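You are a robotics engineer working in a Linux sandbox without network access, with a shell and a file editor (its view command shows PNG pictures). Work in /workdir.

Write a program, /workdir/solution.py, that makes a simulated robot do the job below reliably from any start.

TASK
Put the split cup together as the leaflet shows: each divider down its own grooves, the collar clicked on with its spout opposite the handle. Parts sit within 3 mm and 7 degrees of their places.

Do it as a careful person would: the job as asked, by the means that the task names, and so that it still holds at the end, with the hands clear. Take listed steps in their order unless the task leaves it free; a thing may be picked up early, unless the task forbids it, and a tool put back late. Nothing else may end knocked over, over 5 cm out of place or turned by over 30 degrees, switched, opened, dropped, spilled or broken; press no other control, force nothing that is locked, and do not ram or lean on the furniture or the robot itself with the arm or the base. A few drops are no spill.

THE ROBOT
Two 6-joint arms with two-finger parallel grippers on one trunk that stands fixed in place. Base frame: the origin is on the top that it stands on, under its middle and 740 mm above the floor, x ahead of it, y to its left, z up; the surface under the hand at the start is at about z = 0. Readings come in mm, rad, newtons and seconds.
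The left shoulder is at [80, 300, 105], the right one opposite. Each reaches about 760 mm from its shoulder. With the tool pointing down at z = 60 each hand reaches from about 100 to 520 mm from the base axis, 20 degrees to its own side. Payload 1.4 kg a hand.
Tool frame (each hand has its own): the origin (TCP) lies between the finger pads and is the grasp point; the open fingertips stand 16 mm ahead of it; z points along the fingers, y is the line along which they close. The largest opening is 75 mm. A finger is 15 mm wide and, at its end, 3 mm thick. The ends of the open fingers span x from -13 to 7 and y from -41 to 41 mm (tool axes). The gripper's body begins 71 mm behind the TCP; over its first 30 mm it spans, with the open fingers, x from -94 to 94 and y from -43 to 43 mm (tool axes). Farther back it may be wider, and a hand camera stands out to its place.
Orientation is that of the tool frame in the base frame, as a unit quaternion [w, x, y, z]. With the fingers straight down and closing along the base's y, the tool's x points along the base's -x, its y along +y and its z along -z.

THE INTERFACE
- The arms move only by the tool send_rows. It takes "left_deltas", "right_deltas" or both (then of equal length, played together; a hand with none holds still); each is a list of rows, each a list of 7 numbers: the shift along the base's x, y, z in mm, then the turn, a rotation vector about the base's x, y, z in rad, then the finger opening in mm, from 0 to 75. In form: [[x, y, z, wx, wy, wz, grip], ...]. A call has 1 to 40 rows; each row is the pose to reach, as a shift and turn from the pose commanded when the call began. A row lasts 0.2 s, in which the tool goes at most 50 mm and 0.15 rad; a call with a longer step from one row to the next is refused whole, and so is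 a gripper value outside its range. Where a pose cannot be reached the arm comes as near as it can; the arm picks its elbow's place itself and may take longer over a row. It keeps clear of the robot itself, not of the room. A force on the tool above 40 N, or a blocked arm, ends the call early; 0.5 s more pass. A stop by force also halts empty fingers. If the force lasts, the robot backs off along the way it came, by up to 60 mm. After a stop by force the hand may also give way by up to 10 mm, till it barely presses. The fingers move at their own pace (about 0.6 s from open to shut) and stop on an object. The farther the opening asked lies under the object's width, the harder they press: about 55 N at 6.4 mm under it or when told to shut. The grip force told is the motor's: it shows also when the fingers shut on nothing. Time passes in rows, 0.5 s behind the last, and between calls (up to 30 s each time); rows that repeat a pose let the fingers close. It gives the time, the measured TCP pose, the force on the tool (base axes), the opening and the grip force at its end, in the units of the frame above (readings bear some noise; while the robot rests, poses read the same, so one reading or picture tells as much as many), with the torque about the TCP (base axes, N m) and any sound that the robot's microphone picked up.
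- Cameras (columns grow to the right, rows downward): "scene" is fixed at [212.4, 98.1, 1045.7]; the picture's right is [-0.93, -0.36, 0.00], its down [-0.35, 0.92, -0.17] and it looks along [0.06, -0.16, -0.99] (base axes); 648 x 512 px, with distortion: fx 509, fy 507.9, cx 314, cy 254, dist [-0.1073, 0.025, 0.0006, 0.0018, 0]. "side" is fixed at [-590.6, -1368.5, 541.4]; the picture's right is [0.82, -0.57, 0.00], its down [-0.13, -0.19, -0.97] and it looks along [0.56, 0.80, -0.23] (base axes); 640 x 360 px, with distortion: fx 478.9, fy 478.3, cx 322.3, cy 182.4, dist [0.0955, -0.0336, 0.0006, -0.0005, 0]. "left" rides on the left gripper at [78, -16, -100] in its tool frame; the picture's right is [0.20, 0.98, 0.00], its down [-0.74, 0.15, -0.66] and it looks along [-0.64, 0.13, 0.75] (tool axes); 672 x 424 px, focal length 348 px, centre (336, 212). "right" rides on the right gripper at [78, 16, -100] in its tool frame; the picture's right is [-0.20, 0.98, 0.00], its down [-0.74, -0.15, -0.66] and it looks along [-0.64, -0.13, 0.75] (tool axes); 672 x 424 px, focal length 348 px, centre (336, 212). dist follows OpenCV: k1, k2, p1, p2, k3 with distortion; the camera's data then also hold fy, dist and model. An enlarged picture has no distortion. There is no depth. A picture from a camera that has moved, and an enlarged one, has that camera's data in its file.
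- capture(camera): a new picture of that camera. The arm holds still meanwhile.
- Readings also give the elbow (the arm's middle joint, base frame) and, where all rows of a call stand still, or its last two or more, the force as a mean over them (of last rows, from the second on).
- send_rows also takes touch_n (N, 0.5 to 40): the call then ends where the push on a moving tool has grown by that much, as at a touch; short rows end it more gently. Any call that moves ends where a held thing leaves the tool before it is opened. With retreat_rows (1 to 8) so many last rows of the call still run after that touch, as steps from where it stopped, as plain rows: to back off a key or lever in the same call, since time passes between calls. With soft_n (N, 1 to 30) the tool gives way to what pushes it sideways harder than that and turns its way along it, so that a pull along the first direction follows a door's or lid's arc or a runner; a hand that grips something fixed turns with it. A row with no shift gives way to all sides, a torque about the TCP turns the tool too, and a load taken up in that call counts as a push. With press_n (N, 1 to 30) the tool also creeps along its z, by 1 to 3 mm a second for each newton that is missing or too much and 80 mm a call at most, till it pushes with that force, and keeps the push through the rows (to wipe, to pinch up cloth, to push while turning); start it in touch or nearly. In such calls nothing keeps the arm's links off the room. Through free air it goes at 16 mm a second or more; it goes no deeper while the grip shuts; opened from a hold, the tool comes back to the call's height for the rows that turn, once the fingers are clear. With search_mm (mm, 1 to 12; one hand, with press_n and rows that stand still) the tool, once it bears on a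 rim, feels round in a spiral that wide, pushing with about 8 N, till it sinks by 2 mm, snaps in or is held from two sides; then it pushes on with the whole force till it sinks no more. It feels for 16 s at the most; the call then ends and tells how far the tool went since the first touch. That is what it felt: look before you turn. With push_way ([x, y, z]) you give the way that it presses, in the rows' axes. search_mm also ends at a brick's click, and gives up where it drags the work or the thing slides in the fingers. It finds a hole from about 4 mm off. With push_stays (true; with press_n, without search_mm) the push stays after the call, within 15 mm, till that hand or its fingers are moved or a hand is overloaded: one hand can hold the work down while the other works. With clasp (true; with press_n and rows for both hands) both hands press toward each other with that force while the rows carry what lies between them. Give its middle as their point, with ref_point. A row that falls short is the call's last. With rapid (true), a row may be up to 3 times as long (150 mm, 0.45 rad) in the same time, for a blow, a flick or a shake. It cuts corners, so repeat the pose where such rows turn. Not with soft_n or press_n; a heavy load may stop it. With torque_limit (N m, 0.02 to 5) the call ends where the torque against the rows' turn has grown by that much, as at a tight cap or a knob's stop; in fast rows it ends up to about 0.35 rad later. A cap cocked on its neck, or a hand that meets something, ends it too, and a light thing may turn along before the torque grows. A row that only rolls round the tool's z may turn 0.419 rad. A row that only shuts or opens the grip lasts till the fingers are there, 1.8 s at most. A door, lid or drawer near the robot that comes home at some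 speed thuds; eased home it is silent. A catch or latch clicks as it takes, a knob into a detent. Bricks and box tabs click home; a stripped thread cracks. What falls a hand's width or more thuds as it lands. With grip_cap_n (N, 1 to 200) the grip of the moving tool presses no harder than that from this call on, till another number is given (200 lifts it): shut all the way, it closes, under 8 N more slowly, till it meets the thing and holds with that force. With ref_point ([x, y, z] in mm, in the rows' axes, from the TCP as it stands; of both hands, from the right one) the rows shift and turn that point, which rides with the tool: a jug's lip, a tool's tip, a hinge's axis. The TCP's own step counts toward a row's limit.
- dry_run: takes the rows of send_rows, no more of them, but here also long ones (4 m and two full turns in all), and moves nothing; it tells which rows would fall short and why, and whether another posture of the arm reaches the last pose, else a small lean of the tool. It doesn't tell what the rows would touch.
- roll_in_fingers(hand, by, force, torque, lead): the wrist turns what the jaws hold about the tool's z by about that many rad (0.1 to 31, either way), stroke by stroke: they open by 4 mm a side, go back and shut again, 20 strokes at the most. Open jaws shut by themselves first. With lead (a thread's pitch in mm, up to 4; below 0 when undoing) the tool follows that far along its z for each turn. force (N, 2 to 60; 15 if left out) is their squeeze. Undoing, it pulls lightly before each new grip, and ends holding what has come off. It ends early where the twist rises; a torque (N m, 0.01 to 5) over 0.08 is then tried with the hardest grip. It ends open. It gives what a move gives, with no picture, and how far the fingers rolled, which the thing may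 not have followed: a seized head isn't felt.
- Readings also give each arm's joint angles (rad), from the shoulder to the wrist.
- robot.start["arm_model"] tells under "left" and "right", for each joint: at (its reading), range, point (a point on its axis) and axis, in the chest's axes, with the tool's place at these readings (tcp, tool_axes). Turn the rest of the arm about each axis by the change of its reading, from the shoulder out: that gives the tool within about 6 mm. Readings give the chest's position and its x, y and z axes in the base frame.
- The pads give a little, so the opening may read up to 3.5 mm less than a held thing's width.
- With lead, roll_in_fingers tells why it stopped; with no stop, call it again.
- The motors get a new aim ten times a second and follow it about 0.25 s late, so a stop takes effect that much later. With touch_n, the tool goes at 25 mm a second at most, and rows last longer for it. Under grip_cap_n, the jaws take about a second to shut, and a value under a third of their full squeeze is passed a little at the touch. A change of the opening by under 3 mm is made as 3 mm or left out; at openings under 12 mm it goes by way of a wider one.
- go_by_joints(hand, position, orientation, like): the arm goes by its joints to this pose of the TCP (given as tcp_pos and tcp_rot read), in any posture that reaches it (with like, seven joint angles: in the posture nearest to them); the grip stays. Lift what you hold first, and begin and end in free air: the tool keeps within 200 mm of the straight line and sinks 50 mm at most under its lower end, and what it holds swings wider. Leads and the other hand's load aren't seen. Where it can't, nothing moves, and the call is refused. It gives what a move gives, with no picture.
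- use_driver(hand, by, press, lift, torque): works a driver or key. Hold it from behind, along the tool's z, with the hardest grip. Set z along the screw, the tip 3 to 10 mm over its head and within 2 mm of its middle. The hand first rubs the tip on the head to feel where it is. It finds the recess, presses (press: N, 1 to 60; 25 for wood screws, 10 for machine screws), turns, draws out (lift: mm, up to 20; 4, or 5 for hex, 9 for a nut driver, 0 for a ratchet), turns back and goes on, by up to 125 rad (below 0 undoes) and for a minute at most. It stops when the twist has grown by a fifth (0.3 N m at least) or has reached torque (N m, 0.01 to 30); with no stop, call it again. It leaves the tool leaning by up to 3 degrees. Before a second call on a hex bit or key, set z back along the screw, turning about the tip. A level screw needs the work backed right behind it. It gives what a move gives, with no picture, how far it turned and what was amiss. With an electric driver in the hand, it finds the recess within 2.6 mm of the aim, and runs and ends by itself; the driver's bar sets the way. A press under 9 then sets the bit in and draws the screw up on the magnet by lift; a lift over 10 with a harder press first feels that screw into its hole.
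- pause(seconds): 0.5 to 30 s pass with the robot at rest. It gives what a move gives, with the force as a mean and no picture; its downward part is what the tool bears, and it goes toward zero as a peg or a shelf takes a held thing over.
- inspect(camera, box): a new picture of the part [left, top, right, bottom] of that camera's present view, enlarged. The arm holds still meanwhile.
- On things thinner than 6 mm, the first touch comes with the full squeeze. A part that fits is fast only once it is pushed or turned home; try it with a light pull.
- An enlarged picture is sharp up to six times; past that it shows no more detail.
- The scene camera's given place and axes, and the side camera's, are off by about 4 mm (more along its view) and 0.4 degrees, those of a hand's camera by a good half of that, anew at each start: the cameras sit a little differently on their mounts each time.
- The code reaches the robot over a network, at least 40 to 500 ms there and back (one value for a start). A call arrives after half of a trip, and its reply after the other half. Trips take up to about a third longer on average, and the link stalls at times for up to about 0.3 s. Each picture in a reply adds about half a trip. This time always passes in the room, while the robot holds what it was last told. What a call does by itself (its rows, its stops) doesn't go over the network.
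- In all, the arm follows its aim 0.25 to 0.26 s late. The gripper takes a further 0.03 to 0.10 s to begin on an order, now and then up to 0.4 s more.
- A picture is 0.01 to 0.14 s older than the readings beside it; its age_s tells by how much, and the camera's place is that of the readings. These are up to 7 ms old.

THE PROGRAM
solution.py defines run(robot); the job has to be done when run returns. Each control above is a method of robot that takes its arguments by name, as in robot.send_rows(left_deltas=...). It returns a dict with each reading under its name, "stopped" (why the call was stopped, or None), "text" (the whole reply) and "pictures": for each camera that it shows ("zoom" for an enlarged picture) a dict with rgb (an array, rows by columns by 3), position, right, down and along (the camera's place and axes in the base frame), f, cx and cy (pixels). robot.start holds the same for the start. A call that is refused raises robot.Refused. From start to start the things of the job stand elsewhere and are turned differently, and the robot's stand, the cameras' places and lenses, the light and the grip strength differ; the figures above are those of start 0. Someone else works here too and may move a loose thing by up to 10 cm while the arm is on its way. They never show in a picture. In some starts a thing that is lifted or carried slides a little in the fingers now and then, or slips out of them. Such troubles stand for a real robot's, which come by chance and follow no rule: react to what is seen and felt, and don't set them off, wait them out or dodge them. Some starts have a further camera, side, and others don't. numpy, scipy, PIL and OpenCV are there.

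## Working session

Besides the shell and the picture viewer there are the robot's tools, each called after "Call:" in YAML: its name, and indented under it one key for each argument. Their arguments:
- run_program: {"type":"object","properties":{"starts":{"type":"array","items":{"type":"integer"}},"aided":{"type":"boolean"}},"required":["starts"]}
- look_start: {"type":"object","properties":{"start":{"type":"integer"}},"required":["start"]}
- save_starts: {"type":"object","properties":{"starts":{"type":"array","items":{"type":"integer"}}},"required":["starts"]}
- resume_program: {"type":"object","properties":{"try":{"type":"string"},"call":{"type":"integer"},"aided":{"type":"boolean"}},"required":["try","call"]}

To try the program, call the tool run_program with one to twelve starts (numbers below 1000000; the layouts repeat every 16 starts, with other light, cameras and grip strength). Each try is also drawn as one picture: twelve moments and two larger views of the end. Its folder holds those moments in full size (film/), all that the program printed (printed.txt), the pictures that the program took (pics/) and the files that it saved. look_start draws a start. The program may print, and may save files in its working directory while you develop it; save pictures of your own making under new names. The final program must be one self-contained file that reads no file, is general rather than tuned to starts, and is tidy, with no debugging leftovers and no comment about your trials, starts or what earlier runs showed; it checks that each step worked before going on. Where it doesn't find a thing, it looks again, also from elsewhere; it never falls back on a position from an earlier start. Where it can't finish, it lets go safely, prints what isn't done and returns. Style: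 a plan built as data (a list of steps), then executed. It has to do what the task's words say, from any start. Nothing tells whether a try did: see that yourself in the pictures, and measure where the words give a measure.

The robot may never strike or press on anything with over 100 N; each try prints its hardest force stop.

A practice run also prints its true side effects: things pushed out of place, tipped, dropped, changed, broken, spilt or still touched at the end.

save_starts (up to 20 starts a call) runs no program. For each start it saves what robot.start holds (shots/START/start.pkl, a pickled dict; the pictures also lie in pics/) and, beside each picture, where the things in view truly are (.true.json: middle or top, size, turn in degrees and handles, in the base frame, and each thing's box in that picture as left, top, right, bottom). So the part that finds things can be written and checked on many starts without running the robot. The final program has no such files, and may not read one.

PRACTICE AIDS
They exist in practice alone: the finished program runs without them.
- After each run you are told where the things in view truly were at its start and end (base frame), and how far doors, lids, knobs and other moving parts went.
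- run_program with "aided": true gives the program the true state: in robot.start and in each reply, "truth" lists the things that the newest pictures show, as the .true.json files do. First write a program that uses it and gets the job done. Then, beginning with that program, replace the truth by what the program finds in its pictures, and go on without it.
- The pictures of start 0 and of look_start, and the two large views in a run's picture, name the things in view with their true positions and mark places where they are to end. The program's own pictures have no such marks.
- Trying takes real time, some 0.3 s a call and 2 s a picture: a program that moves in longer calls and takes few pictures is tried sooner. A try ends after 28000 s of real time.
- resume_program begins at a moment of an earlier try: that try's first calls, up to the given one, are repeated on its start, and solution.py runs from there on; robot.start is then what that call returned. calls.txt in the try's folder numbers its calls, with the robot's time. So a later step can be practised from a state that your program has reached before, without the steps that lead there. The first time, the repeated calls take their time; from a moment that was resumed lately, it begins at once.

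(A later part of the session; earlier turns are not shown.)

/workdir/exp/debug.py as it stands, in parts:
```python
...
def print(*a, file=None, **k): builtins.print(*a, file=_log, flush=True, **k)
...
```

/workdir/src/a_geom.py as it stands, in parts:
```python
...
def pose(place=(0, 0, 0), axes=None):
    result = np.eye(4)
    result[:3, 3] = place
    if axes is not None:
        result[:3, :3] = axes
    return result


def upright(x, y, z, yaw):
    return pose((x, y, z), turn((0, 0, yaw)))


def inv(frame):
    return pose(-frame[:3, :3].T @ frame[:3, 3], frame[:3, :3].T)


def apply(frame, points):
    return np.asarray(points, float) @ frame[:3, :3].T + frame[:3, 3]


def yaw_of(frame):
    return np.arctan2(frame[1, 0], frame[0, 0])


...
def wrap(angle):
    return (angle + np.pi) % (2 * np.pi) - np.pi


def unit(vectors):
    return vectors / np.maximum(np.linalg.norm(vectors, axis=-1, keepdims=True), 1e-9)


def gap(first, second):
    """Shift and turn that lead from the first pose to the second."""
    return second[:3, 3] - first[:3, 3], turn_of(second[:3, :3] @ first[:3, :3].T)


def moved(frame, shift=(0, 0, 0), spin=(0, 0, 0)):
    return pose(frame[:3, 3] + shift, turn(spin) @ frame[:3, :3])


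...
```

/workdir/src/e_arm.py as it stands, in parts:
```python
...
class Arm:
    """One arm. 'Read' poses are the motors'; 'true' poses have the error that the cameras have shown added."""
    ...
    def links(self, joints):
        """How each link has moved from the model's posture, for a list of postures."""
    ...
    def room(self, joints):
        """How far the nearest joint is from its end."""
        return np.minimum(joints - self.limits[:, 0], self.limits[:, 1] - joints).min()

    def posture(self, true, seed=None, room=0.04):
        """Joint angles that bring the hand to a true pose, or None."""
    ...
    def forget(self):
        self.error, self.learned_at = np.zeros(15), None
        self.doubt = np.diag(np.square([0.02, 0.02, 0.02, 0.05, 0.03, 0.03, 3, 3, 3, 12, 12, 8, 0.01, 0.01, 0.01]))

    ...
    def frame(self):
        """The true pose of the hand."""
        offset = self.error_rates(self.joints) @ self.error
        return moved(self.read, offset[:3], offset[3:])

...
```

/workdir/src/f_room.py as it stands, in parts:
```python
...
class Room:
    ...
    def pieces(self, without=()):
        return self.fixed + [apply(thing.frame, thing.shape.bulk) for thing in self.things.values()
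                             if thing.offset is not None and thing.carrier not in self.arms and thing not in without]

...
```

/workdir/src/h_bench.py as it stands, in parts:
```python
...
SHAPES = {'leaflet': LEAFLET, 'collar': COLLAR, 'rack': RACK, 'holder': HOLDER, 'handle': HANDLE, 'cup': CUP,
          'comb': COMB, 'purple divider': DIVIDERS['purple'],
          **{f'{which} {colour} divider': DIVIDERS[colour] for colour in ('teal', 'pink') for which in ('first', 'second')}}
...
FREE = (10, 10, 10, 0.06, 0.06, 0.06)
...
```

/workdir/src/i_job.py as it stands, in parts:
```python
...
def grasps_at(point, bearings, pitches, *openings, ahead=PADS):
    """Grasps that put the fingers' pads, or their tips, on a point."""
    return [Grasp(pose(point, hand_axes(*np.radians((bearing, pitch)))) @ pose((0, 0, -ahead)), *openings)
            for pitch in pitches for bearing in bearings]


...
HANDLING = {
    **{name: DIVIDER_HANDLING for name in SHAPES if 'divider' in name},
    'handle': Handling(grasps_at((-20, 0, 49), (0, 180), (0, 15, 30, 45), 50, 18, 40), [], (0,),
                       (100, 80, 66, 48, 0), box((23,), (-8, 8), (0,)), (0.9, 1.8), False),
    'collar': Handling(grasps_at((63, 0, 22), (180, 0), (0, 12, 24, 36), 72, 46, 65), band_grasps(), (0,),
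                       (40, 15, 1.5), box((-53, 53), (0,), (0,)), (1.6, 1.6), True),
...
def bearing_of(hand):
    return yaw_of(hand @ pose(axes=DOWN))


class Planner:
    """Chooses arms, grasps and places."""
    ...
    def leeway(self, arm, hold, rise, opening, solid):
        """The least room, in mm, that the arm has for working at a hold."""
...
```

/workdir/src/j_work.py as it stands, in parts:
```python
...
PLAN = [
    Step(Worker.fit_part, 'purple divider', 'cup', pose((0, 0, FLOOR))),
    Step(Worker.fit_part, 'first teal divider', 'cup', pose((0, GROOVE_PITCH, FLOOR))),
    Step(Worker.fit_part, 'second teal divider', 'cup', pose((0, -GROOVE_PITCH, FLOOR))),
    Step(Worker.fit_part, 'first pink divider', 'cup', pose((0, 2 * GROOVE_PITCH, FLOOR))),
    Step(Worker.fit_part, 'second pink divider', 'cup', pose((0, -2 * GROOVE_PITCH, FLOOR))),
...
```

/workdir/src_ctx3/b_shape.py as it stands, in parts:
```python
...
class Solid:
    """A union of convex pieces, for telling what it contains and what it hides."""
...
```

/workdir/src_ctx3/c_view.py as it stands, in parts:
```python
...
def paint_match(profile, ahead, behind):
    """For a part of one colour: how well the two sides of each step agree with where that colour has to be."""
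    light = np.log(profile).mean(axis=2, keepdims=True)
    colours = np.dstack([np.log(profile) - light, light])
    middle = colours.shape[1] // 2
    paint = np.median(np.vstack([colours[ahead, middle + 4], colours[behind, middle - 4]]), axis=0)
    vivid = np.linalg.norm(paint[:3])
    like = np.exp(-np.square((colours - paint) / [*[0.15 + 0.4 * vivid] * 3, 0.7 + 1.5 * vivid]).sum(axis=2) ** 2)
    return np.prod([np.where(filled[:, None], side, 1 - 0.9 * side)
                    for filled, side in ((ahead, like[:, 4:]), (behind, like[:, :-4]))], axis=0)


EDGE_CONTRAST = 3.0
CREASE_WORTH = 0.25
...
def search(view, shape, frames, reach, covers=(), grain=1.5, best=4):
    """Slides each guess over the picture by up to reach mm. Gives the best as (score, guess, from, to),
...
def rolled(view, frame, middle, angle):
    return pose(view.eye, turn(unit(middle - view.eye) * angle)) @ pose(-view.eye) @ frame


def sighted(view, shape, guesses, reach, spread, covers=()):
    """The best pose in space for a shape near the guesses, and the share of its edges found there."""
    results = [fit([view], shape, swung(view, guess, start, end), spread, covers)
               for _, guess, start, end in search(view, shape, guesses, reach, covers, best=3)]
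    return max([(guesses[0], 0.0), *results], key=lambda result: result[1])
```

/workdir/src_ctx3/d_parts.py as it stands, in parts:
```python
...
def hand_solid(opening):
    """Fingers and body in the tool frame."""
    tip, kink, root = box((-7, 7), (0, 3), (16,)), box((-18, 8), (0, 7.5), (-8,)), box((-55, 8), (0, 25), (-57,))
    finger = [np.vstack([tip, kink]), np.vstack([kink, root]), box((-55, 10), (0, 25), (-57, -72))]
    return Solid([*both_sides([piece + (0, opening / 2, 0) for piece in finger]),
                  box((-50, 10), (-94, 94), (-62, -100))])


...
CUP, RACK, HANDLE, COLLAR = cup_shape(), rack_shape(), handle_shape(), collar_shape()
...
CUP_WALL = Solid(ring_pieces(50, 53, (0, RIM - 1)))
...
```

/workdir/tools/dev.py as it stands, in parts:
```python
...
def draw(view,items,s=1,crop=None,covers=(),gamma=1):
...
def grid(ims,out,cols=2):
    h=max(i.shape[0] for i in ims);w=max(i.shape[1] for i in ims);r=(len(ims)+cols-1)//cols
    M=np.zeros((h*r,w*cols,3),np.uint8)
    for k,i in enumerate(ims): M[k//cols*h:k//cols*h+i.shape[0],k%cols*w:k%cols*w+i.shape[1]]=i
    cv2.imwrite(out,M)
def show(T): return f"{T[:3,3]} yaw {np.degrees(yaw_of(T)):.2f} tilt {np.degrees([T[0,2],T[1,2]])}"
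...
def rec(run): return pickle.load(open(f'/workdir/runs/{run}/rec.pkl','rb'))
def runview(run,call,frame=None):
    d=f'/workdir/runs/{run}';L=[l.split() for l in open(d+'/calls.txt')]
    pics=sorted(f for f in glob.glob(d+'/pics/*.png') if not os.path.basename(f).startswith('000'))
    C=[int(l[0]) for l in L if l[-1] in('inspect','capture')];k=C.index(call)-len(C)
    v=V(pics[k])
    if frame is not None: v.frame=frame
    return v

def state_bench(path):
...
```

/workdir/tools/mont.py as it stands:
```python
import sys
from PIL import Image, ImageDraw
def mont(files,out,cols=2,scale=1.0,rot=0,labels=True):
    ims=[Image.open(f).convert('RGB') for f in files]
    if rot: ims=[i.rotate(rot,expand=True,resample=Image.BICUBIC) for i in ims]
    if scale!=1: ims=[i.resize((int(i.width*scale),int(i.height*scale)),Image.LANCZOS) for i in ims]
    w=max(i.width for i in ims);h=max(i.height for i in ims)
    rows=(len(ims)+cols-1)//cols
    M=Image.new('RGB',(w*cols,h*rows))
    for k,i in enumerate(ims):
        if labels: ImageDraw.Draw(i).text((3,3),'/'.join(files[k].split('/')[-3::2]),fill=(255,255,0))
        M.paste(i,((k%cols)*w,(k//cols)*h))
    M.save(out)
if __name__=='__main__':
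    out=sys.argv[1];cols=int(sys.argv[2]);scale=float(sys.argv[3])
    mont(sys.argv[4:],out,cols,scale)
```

```bash
cd /workdir; python3 tools/mont.py v/m.png 3 0.62 runs/021_start49/o072.jpg runs/021_start49/o403.jpg runs/021_start49/o419.jpg runs/021_start49/o433.jpg runs/021_start37/o012.jpg runs/021_start39/o244.jpg
```

```text
(no output)
```

View /workdir/v/m.png

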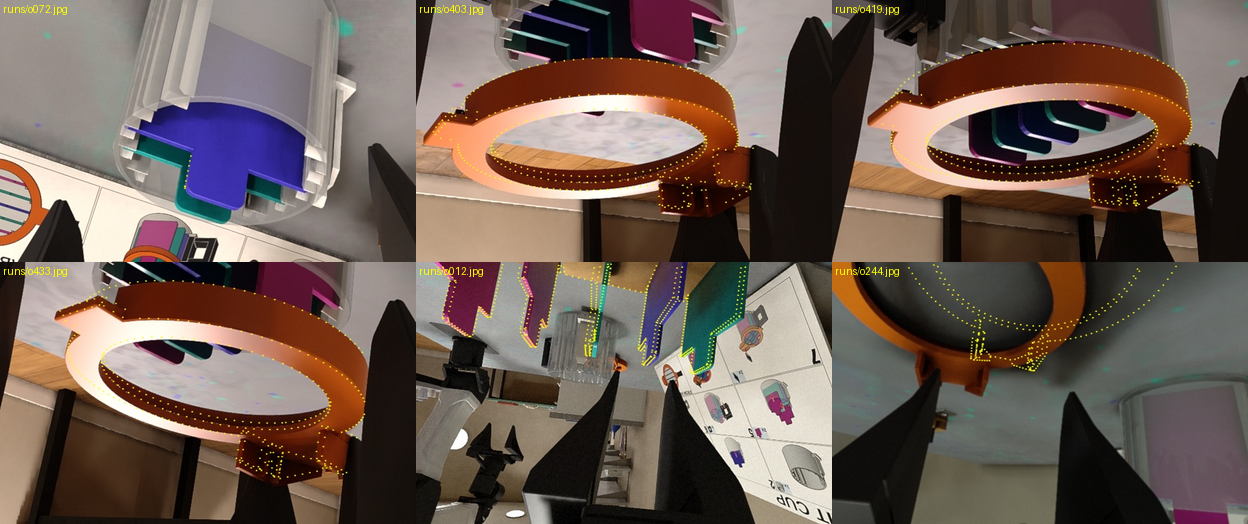

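```bash
cd /workdir; python3 - <<'E'
exec(open('tools/dev.py').read())
R=[r for r in rec('021_start39') if r['kind']=='bearings']
for r in [r for r in R if r['side']=='left'][-6:]:
    print(r['call'],r['thing'],r['joints'],*gap(r['read'],r['true']))
r=R[-1];v=runview('021_start39',r['call'],r['view']);F=r['frame']
seen,share=sighted(v,COLLAR,[rolled(v,F,apply(F,COLLAR.middle),x) for x in (0,-.05,.05,-.1,.1)],35,FREE,[(hand_solid(72),r['true'],2.)])
true=F@inv(seen)@r['true'];d,w=gap(r['read'],true);print(share,d,np.degrees(w),show(F),show(seen))
grid([draw(v,[(COLLAR,seen)]),cv2.imread(sorted(glob.glob('runs/021_start39/film/*'))[-1])[::2,::2]],'v/m.png')
b=state_bench('021_start37/state_1_');P=Planner(b.room);part=b.things[PLAN[1].part];base=b.things['cup'];a=b.arms[0]
print(a.error)
for g in HANDLING[part.name].grasps:
    for arm in b.arms:
        s=Solid(b.room.pieces([part]));print(arm.side[0],round(P.leeway(arm,part.frame@g.frame,31,30,s),1),[round(P.leeway(arm,base.frame@PLAN[1].seat@upright(0,0,0,t)@g.frame,112,10,s),1) for t in (0,np.pi)],end=' | ')
    print()
for j3 in np.arange(0,1.3,.15):
    L=a.links([0,0,j3,0,1.57,0])[0];e=np.einsum('kij,kj->ki',L[:,:3,:3],a.pivots)+L[:,:3,3];print(round(j3,2),round(np.linalg.norm(e[3]-e[1])),end='; ')
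E
ls runs/021_start39/film | tail -3
```

```text
153 handle [1.25 0.72 0.95 0.89 1.8  0.32] [ 10.22  27.7  -15.75] [0.07 0.07 0.04]
155 handle [1.24 0.76 0.9  0.91 1.81 0.34] [  9.13  26.89 -15.61] [0.07 0.07 0.04]
220 collar [1.44 0.46 1.56 0.58 1.9  0.5 ] [0. 0. 0.] [0. 0. 0.]
228 collar [1.44 0.46 1.56 0.58 1.9  0.49] [0. 0. 0.] [0. 0. 0.]
236 collar [1.43 0.45 1.56 0.58 1.9  0.5 ] [0. 0. 0.] [0. 0. 0.]
244 collar [1.43 0.45 1.57 0.58 1.9  0.5 ] [0. 0. 0.] [0. 0. 0.]
0.7559631387879304 [ 13.29  31.04 -15.48] [4.42 2.64 2.68] [ 138.65 -141.65    0.01] yaw -48.82 tilt [-0.  0.] [ 127.26 -175.17   14.8 ] yaw -51.47 tilt [-2.53  4.47]
[ -0.03  -0.    -0.    -0.01   0.02   0.04  -0.45  -0.52   0.6  -17.34  -7.95  -2.46   0.02  -0.01   0.04]
l -inf [np.float64(11.9), -inf] | r -inf [-inf, np.float64(10.8)] | 
l -inf [-inf, np.float64(11.9)] | r -inf [np.float64(10.8), -inf] | 
l -inf [np.float64(11.9), -inf] | r 40.3 [-inf, np.float64(10.8)] | 
l -inf [-inf, np.float64(11.9)] | r -inf [np.float64(10.8), -inf] | 
l -inf [np.float64(11.9), -inf] | r 32.8 [-inf, np.float64(10.8)] | 
l -inf [-inf, np.float64(11.9)] | r -inf [np.float64(10.8), -inf] | 
0.0 513; 0.15 516; 0.3 516; 0.45 513; 0.6 508; 0.75 500; 0.9 488; 1.05 475; 1.2 458; 09_333s.png
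10_383s.png
11_438s.png
```

View /workdir/v/m.png

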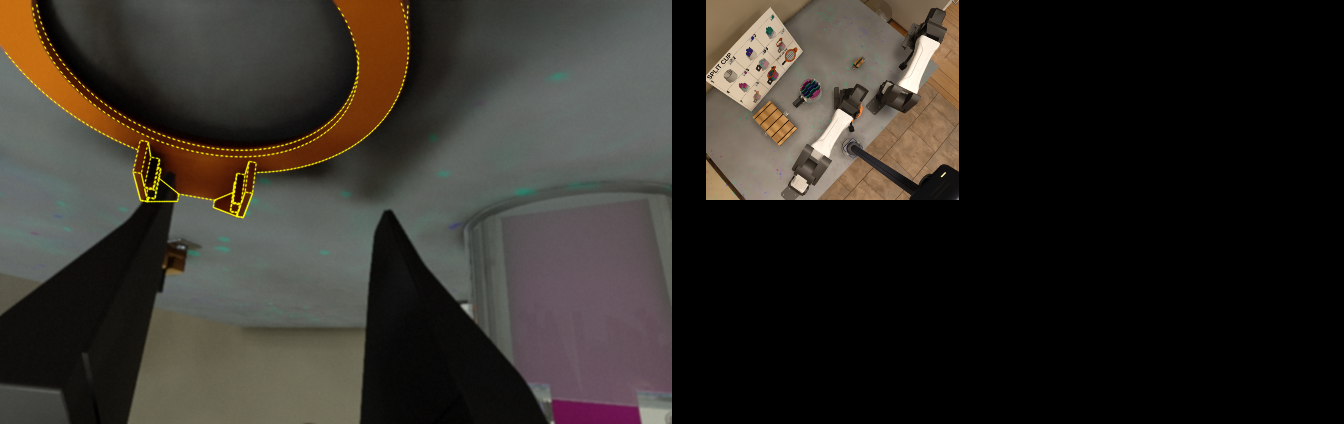

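```bash
cd /workdir; python3 - <<'E'
exec(open('tools/dev.py').read())
b=state_bench('021_start37/state_1_');P=Planner(b.room);part=b.things[PLAN[1].part];base=b.things['cup'];a=b.arms[0];print(show(part.frame))
for p in (20,30,38,45,52,60):
    g=grasps_at((0,0,100),(0,),(p,),30,3,10)[0];H=part.frame@g.frame
    if np.cos(bearing_of(H)+np.pi/2)<0: g=grasps_at((0,0,100),(180,),(p,),30,3,10)[0];H=part.frame@g.frame
    S=base.frame@PLAN[1].seat@g.frame
    if np.cos(bearing_of(S)+np.pi/2)<0: S=base.frame@PLAN[1].seat@upright(0,0,0,np.pi)@g.frame
    print(p,*[a.posture(F,room=-9) for F in (H@pose((0,0,-50)),H,moved(H,(0,0,31)),moved(S,(0,0,112)))])
E
```

```text
[436.95 177.21   7.98] yaw 90.08 tilt [-2.13 -0.13]
20 [ 0.22  0.49  1.05  1.54  1.2  -1.44] [ 0.27  0.47  1.27  1.32  1.21 -1.4 ] [ 0.27  0.49  1.11  1.46  1.21 -1.4 ] None
30 [ 0.13  0.47  1.12  1.51  1.02 -1.54] [ 0.19  0.45  1.32  1.29  1.03 -1.47] [ 0.19  0.46  1.18  1.42  1.03 -1.47] None
38 [ 0.05  0.47  1.17  1.51  0.88 -1.63] [ 0.13  0.45  1.36  1.28  0.88 -1.53] [ 0.13  0.46  1.22  1.4   0.88 -1.53] [ 0.76  0.58  0.74  1.38  1.04 -0.8 ]
45 [-0.01  0.49  1.2   1.52  0.76 -1.72] [ 0.08  0.46  1.39  1.28  0.76 -1.59] [ 0.08  0.46  1.26  1.4   0.76 -1.59] [ 0.72  0.44  1.01  1.16  0.94 -0.78]
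52 [-0.06  0.52  1.22  1.57  0.64 -1.83] [ 0.04  0.48  1.4   1.29  0.63 -1.66] [ 0.04  0.48  1.28  1.42  0.63 -1.66] [ 0.68  0.34  1.22  0.95  0.84 -0.75]
60 [-0.12  0.59  1.22  1.65  0.52 -1.99] [-0.01  0.52  1.41  1.34  0.5  -1.77] [-0.01  0.51  1.3   1.46  0.5  -1.77] [ 0.65  0.25  1.43  0.71  0.73 -0.68]
```

```bash
cd /workdir; python3 tools/mont.py v/m.png 3 0.62 runs/021_start43/o364.jpg runs/021_start43/o365.jpg runs/021_start43/o369.jpg runs/021_start43/o370.jpg runs/021_start43/o362.jpg runs/021_start43/o363.jpg; sed -n '/STEP 8/,$p' runs/021_start43/printed.txt | grep -v "sees" | cut -c1-190 | sed -n 2,16p
```

```text
#302 t=794 CHOOSE comb: right lee 11 w 5 pitch 12 bearing 90 final True to [ 400.5 -209.    99.2] y-46.0 t[-0.  0.]
  #304 travel right -> [ 512.8 -401.8   91.4] off [ 1.   0.1 -3.7] 
  #313 travel left -> [301.8 -76.3 176.3] off [3.6 1.9 0.4] 
  #316 travel right -> [ 403.1 -211.5  164.4] off [-0.2 -1.3  4.1] 
  #316 travel left -> [300.5 -75.3 176.2] off [3.6 1.9 0.4] 
  held comb x2 share 0.68 tool-in-part [ 2.   1.9 27.5] pitch 12.7 w 4.1 F [4.  1.3 2.3] REL [64.4  1.6 47.7] y-5.1 t[-1.9  1.6] ERR [ 0.8 -1.3 -0.3] yaw -5.1 tilts 2,0
    #321 at 19: aside 0.2 above 1.2 [0.1 0.2]
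  held comb x2 share 0.58 tool-in-part [ 3.2  1.7 27.3] pitch 14.5 w 4.1 F [4.6 1.8 1.8] REL [60.   0.9 34.5] y3.8 t[-2.2  1.7] ERR [ 0.2 -0.5 -0.6] yaw -1.2 tilts 1,0
    #325 at 19: aside 1.9 above 1.5 [-2.   0.9]
    #326 at 19: aside 0.5 above -0.3 [ 0.3 -0.5]
  held comb x2 share 0.61 tool-in-part [ 2.7  1.5 27. ] pitch 13.9 w 4.1 F [4.1 1.7 1.3] REL [62.7 -0.1 33.2] y-1.2 t[ 0.9 -0.3] ERR [ 0.6 -0.2 -0.9] yaw -3.2 tilts 4,0
    #330 at 19: aside 0.6 above 0.2 [ 0.7 -0.1]
  held comb x2 share 0.56 tool-in-part [ 2.   1.9 23. ] pitch 14.0 w 4.1 F [4.7 0.1 2.8] REL [64.1 -0.7 26. ] y-3.4 t[1.4 0.3] ERR [ 0.4 -1.5  4. ] yaw -5.4 tilts 3,0
    #335 at 7: aside 1.9 above 5.0 [ 2.1 -0.7]
    #335 at 40: aside 1.9 above -28.0 [ 2.1 -0.7]
```

View /workdir/v/m.png

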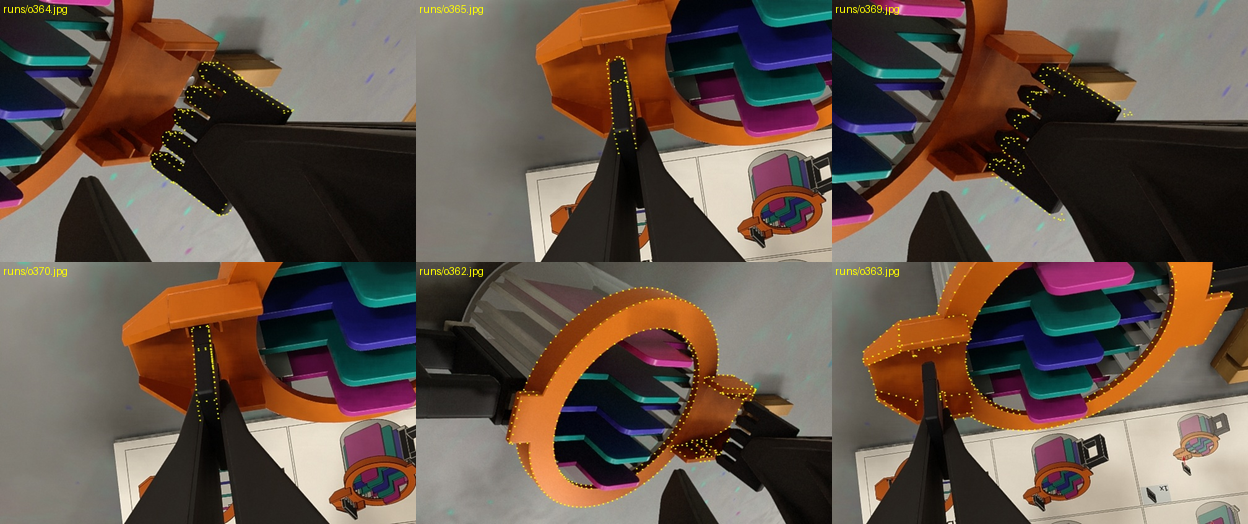

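```bash
cd /workdir
cat > tools/held_test.py <<'E'
exec(open('/workdir/tools/dev.py').read())
import sys,re
def nums(s): return np.array([float(x) for x in re.findall(r'-?\d+\.?\d*(?:e-?\d+)?',s)])
def cases(run,kinds):
    d=f'/workdir/runs/{run}';L=[l for l in open(d+'/log.txt' if os.path.exists(d+'/log.txt') else d+'/printed.txt') if l.startswith('  held')]
    R=[r for r in rec(run) if r['kind']=='held'];assert len(L)==len(R),(run,len(L),len(R))
    first=set()
    for l,r in zip(L,R):
        m=re.search(r'ERR \[(.*?)\] yaw (\S+)',l)
        if not m or not any(k in r['part'] for k in kinds): continue
        r['run']=run;r['shape']=SHAPES[r['part']];r['true']=apply(r['frame'],r['shape'].middle)-nums(m[1]);r['yaw']=yaw_of(r['frame'])-np.radians(float(m[2]))
        r['V']=[runview(run,c,f) for c,f in zip(r['calls'],r['views'])]
        T={n:f for n,f in r['things'].items() if n!=r['part']}
        r['covers']=[(hand_solid(r['width']),r['hand'],2.)]+[(SHAPES[n].solid,f,.4) for n,f in T.items()]+[(CUP_WALL,T['cup'],0.)]
        yield r
def err(r,F): return np.r_[apply(F,r['shape'].middle)-r['true'],np.degrees(wrap(2*(yaw_of(F)-r['yaw']))/2)]
E
cat > /tmp/t1.py <<'E'
exec(open('/workdir/tools/held_test.py').read())
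pm0=paint_match
def pm_floor(k): return lambda *a: k+(1-k)*pm0(*a)
def pm_glare(profile,ahead,behind):
    light = np.log(profile).mean(axis=2, keepdims=True)
    colours = np.dstack([np.log(profile) - light, light])
    middle = colours.shape[1] // 2
    paint = np.median(np.vstack([colours[ahead, middle + 4], colours[behind, middle - 4]]), axis=0)
    vivid = np.linalg.norm(paint[:3])
    like = np.exp(-np.square((colours - paint) / [*[0.15 + 0.4 * vivid] * 3, 0.7 + 1.5 * vivid]).sum(axis=2) ** 2)
    glare = 0.6*np.clip((profile.max(axis=2)-200)/40,0,1)
    return np.prod([np.where(filled[:, None], np.maximum(side,g), 1 - 0.9 * side) for filled, side,g in ((ahead, like[:, 4:],glare[:,4:]), (behind, like[:, :-4],glare[:,:-4]))], axis=0)
variants={'now':pm0,'floor.1':pm_floor(.1),'glare':pm_glare,'none':pm_floor(1)}
rng=np.random.default_rng(0)
for run in sys.argv[2:]:
    out={k:[] for k in variants}
    for r in list(cases(run,[sys.argv[1]]))[:7]:
        G=moved(r['frame'],r['true']-apply(r['frame'],r['shape'].middle)+rng.normal(0,3,3),rng.normal(0,.02,3))
        for k,f in variants.items():
            paint_match=f;F,s=sighted(r['V'][0],r['shape'],[G],22,FREE,r['covers']);out[k].append([np.linalg.norm(err(r,F)[:3]),s])
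    print(run[-2:],*[f"{k} {np.mean(v,0)[0]:.1f}/{np.max(v,0)[0]:.1f} s{np.min(v,0)[1]:.2f} |" for k,v in out.items() if v])
E
(python3 /tmp/t1.py collar 021_start{38,41,43,49,51} 019_start34 > /tmp/o1 &  python3 /tmp/t1.py pink 021_start{38,41,43,49,51} > /tmp/o2; python3 /tmp/t1.py handle 021_start{38,41,43,49,51} >> /tmp/o2; wait); cat /tmp/o1; echo; cat /tmp/o2
```

```text
38 now 1.4/2.3 s0.50 | floor.1 1.3/2.3 s0.53 | glare 1.1/1.5 s0.71 | none 1.0/1.5 s0.82 |
41 now 1.3/2.0 s0.68 | floor.1 1.2/2.0 s0.70 | glare 1.3/2.0 s0.68 | none 1.2/1.9 s0.77 |
43 now 3.1/6.4 s0.44 | floor.1 3.3/13.0 s0.48 | glare 1.4/3.1 s0.67 | none 2.5/9.4 s0.59 |
49 now 4.0/7.2 s0.47 | floor.1 3.5/6.7 s0.52 | glare 1.2/2.0 s0.68 | none 2.0/5.8 s0.61 |
51 now 1.2/1.3 s0.62 | floor.1 1.3/1.3 s0.66 | glare 1.3/1.3 s0.62 | none 1.3/1.4 s0.77 |
34 now 1.7/3.1 s0.68 | floor.1 1.7/3.2 s0.70 | glare 1.7/3.0 s0.68 | none 1.8/3.3 s0.76 |

38 now 3.7/5.3 s0.78 | floor.1 3.8/6.4 s0.80 | glare 3.7/5.3 s0.77 | none 3.4/5.2 s0.81 |
41 now 1.2/2.2 s0.80 | floor.1 2.7/9.9 s0.81 | glare 1.2/2.1 s0.80 | none 1.1/2.0 s0.83 |
43 now 2.5/4.2 s0.79 | floor.1 2.5/4.3 s0.80 | glare 2.5/4.4 s0.79 | none 3.1/5.3 s0.81 |
49 now 3.0/4.0 s0.73 | floor.1 3.1/4.0 s0.75 | glare 3.1/3.9 s0.73 | none 3.3/5.1 s0.82 |
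51 now 1.9/3.4 s0.67 | floor.1 1.5/2.0 s0.69 | glare 1.7/2.1 s0.67 | none 2.7/7.3 s0.74 |
38 now 2.5/3.1 s0.73 | floor.1 2.4/3.1 s0.75 | glare 2.5/3.1 s0.73 | none 10.3/14.1 s0.72 |
41 now 1.0/1.6 s0.69 | floor.1 1.0/1.6 s0.75 | glare 1.0/1.6 s0.70 | none 1.1/1.6 s0.84 |
43 now 1.8/2.1 s0.71 | floor.1 1.7/2.1 s0.75 | glare 1.8/2.1 s0.71 | none 1.7/2.1 s0.83 |
49 now 2.7/2.7 s0.71 | floor.1 2.5/2.7 s0.72 | glare 2.6/2.7 s0.71 | none 2.2/2.4 s0.77 |
51 now 1.7/2.3 s0.67 | floor.1 1.7/2.3 s0.72 | glare 1.7/2.3 s0.67 | none 1.6/2.2 s0.82 |
```

```bash
cd /workdir; python3 - <<'E'
s=open('src/c_view.py').read()
old=s[s.index("    return np.prod([np.where(filled[:, None], side, 1 - 0.9 * side)"):s.index("EDGE_CONTRAST = 3.0")]
new='''    inside = np.maximum(like, 0.6 * np.clip((profile.max(axis=2) - GLARE) / 40, 0, 1))
    return np.prod([np.where(filled[:, None], inside[:, side], 1 - 0.9 * like[:, side])
                    for filled, side in ((ahead, slice(4, None)), (behind, slice(-4)))], axis=0)


GLARE = 200.0
'''
s=s.replace(old,new)
open('src/c_view.py','w').write(s)
E
cat > /tmp/t2.py <<'E'
exec(open('/workdir/tools/held_test.py').read())
runview=lambda run,c,f:f
for run in ['019_start33','021_start38','021_start43','021_start49','019_start34','019_start35','019_start36','021_start39','021_start41','021_start51']:
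    o={}
    for r in cases(run,['divider','handle']):
        m=apply(r['frame'],r['shape'].middle);s=m-r['V'][0][:3,3];d=unit(s);e=err(r,r['frame'])[:3];l=unit(np.cross(d,(0,0,1)))
        if np.linalg.norm(e)<6 and r['frame'][2,3]>95: o.setdefault(r['part'].replace(' divider','').replace('first ','1').replace('second ','2'),[]).append([e@d,e@l,e@np.cross(l,d)])
    print(run[-2:],*[f"{k[:5]} {np.mean(v,0).round(1)}" for k,v in o.items()])
E
python3 /tmp/t2.py
```

```text
33 purpl [ 0.7  0.7 -0.4] 1teal [1.8 0.4 0.2] 2teal [ 1.1 -0.2 -0.2] 1pink [3.  1.  0.1]
38 purpl [ 2.8  0.3 -0.5] 1teal [ 2.7 -0.1  0.1] 2teal [ 1.9  0.5 -0.5] 1pink [ 4.2  0.5 -0. ] 2pink [ 2.5 -0.5 -0.1] handl [ 2.6 -0.3  0.2]
43 purpl [ 2.1  0.2 -0.3] 1teal [ 3.3 -0.1  0.2] 2teal [ 1.5 -0.5  0.2] 1pink [3.5 0.7 0.1] 2pink [ 0.9 -1.1  0.6] handl [1.5 0.1 0.3]
49 purpl [ 0.3  0.6 -0.6] 1teal [ 0.6  0.4 -0.1] 2teal [ 1.6  0.1 -0.2] 1pink [ 3.5 -0.1  0.1] 2pink [ 2.4 -0.3  0.3] handl [ 2.6 -0.2  0.3]
34 purpl [ 1.3 -0.5 -0.2] 1teal [ 1.9  0.8 -0.1] 2teal [ 1.   0.6 -0.2] 1pink [ 1.9  0.7 -0. ] 2pink [ 0.9  0.3 -0.4] handl [-0.5  0.2  0.2]
35 purpl [ 1.8 -0.2 -0.3] 1teal [ 2.   0.4 -0.5] 2teal [ 1.   0.4 -0.5] 1pink [ 2.3 -0.2  0.3] 2pink [ 0.9  0.8 -0.2]
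36 purpl [ 1.8 -0.5 -0. ] 1teal [ 0.6 -0.4 -0.2] 2teal [ 0.7  0.7 -0.3] 1pink [ 2.4 -0.   0.2] 2pink [ 1.2 -0.1  0.2] handl [ 1.8 -0.7 -0.3]
39 purpl [ 1.1 -0.3 -0.1] 1teal [ 1.5  0.5 -0.7] 2teal [3.5 0.6 0.4] 1pink [ 1.7 -0.4  0.1] 2pink [ 1.5 -1.   0. ] handl [-0.4 -0.4 -0.1]
41 purpl [ 0.8 -0.  -0. ] 1teal [ 0.8  0.4 -0.3] 2teal [ 0.6  0.3 -0.2] 1pink [1.4 0.5 0.4] 2pink [ 0.4  0.3 -0.4] handl [-0.4  0.6 -0. ]
51 purpl [ 1.  -0.1  0.2] 1teal [ 1.5  0.  -0.3] 2teal [ 0.3  0.4 -0.4] 1pink [ 1.5  0.7 -0.3] 2pink [ 1.1  0.5 -0.2] handl [ 0.9  0.8 -0.6]
```

```bash
cd /workdir; ls; wc -l src/*.py exp/*.py tools/*
```

```text
exp
pics
runs
shots
solution.py
src
src_ctx2
src_ctx3
start0
tools
v
    79 src/a_geom.py
   105 src/b_shape.py
   219 src/c_view.py
    89 src/d_parts.py
   262 src/e_arm.py
   112 src/f_room.py
    91 src/g_find.py
   184 src/h_bench.py
   183 src/i_job.py
   263 src/j_work.py
    50 exp/base.py
   135 exp/debug.py
    17 exp/e1.py
    39 exp/e2.py
    27 exp/e3.py
    26 exp/e4.py
    22 exp/e5.py
    13 exp/e6.py
    18 exp/e7.py
    31 exp/e8.py
    37 exp/e9.py
    52 exp/kin.py
     3 tools/build.sh
    23 tools/cupfit.py
   127 tools/dev.py
    16 tools/false_test.py
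    16 tools/held_test.py
    16 tools/mont.py
    34 tools/parts.py
    22 tools/plan_test.py
     3 tools/resume.sh
    26 tools/summ.py
  2340 total
```

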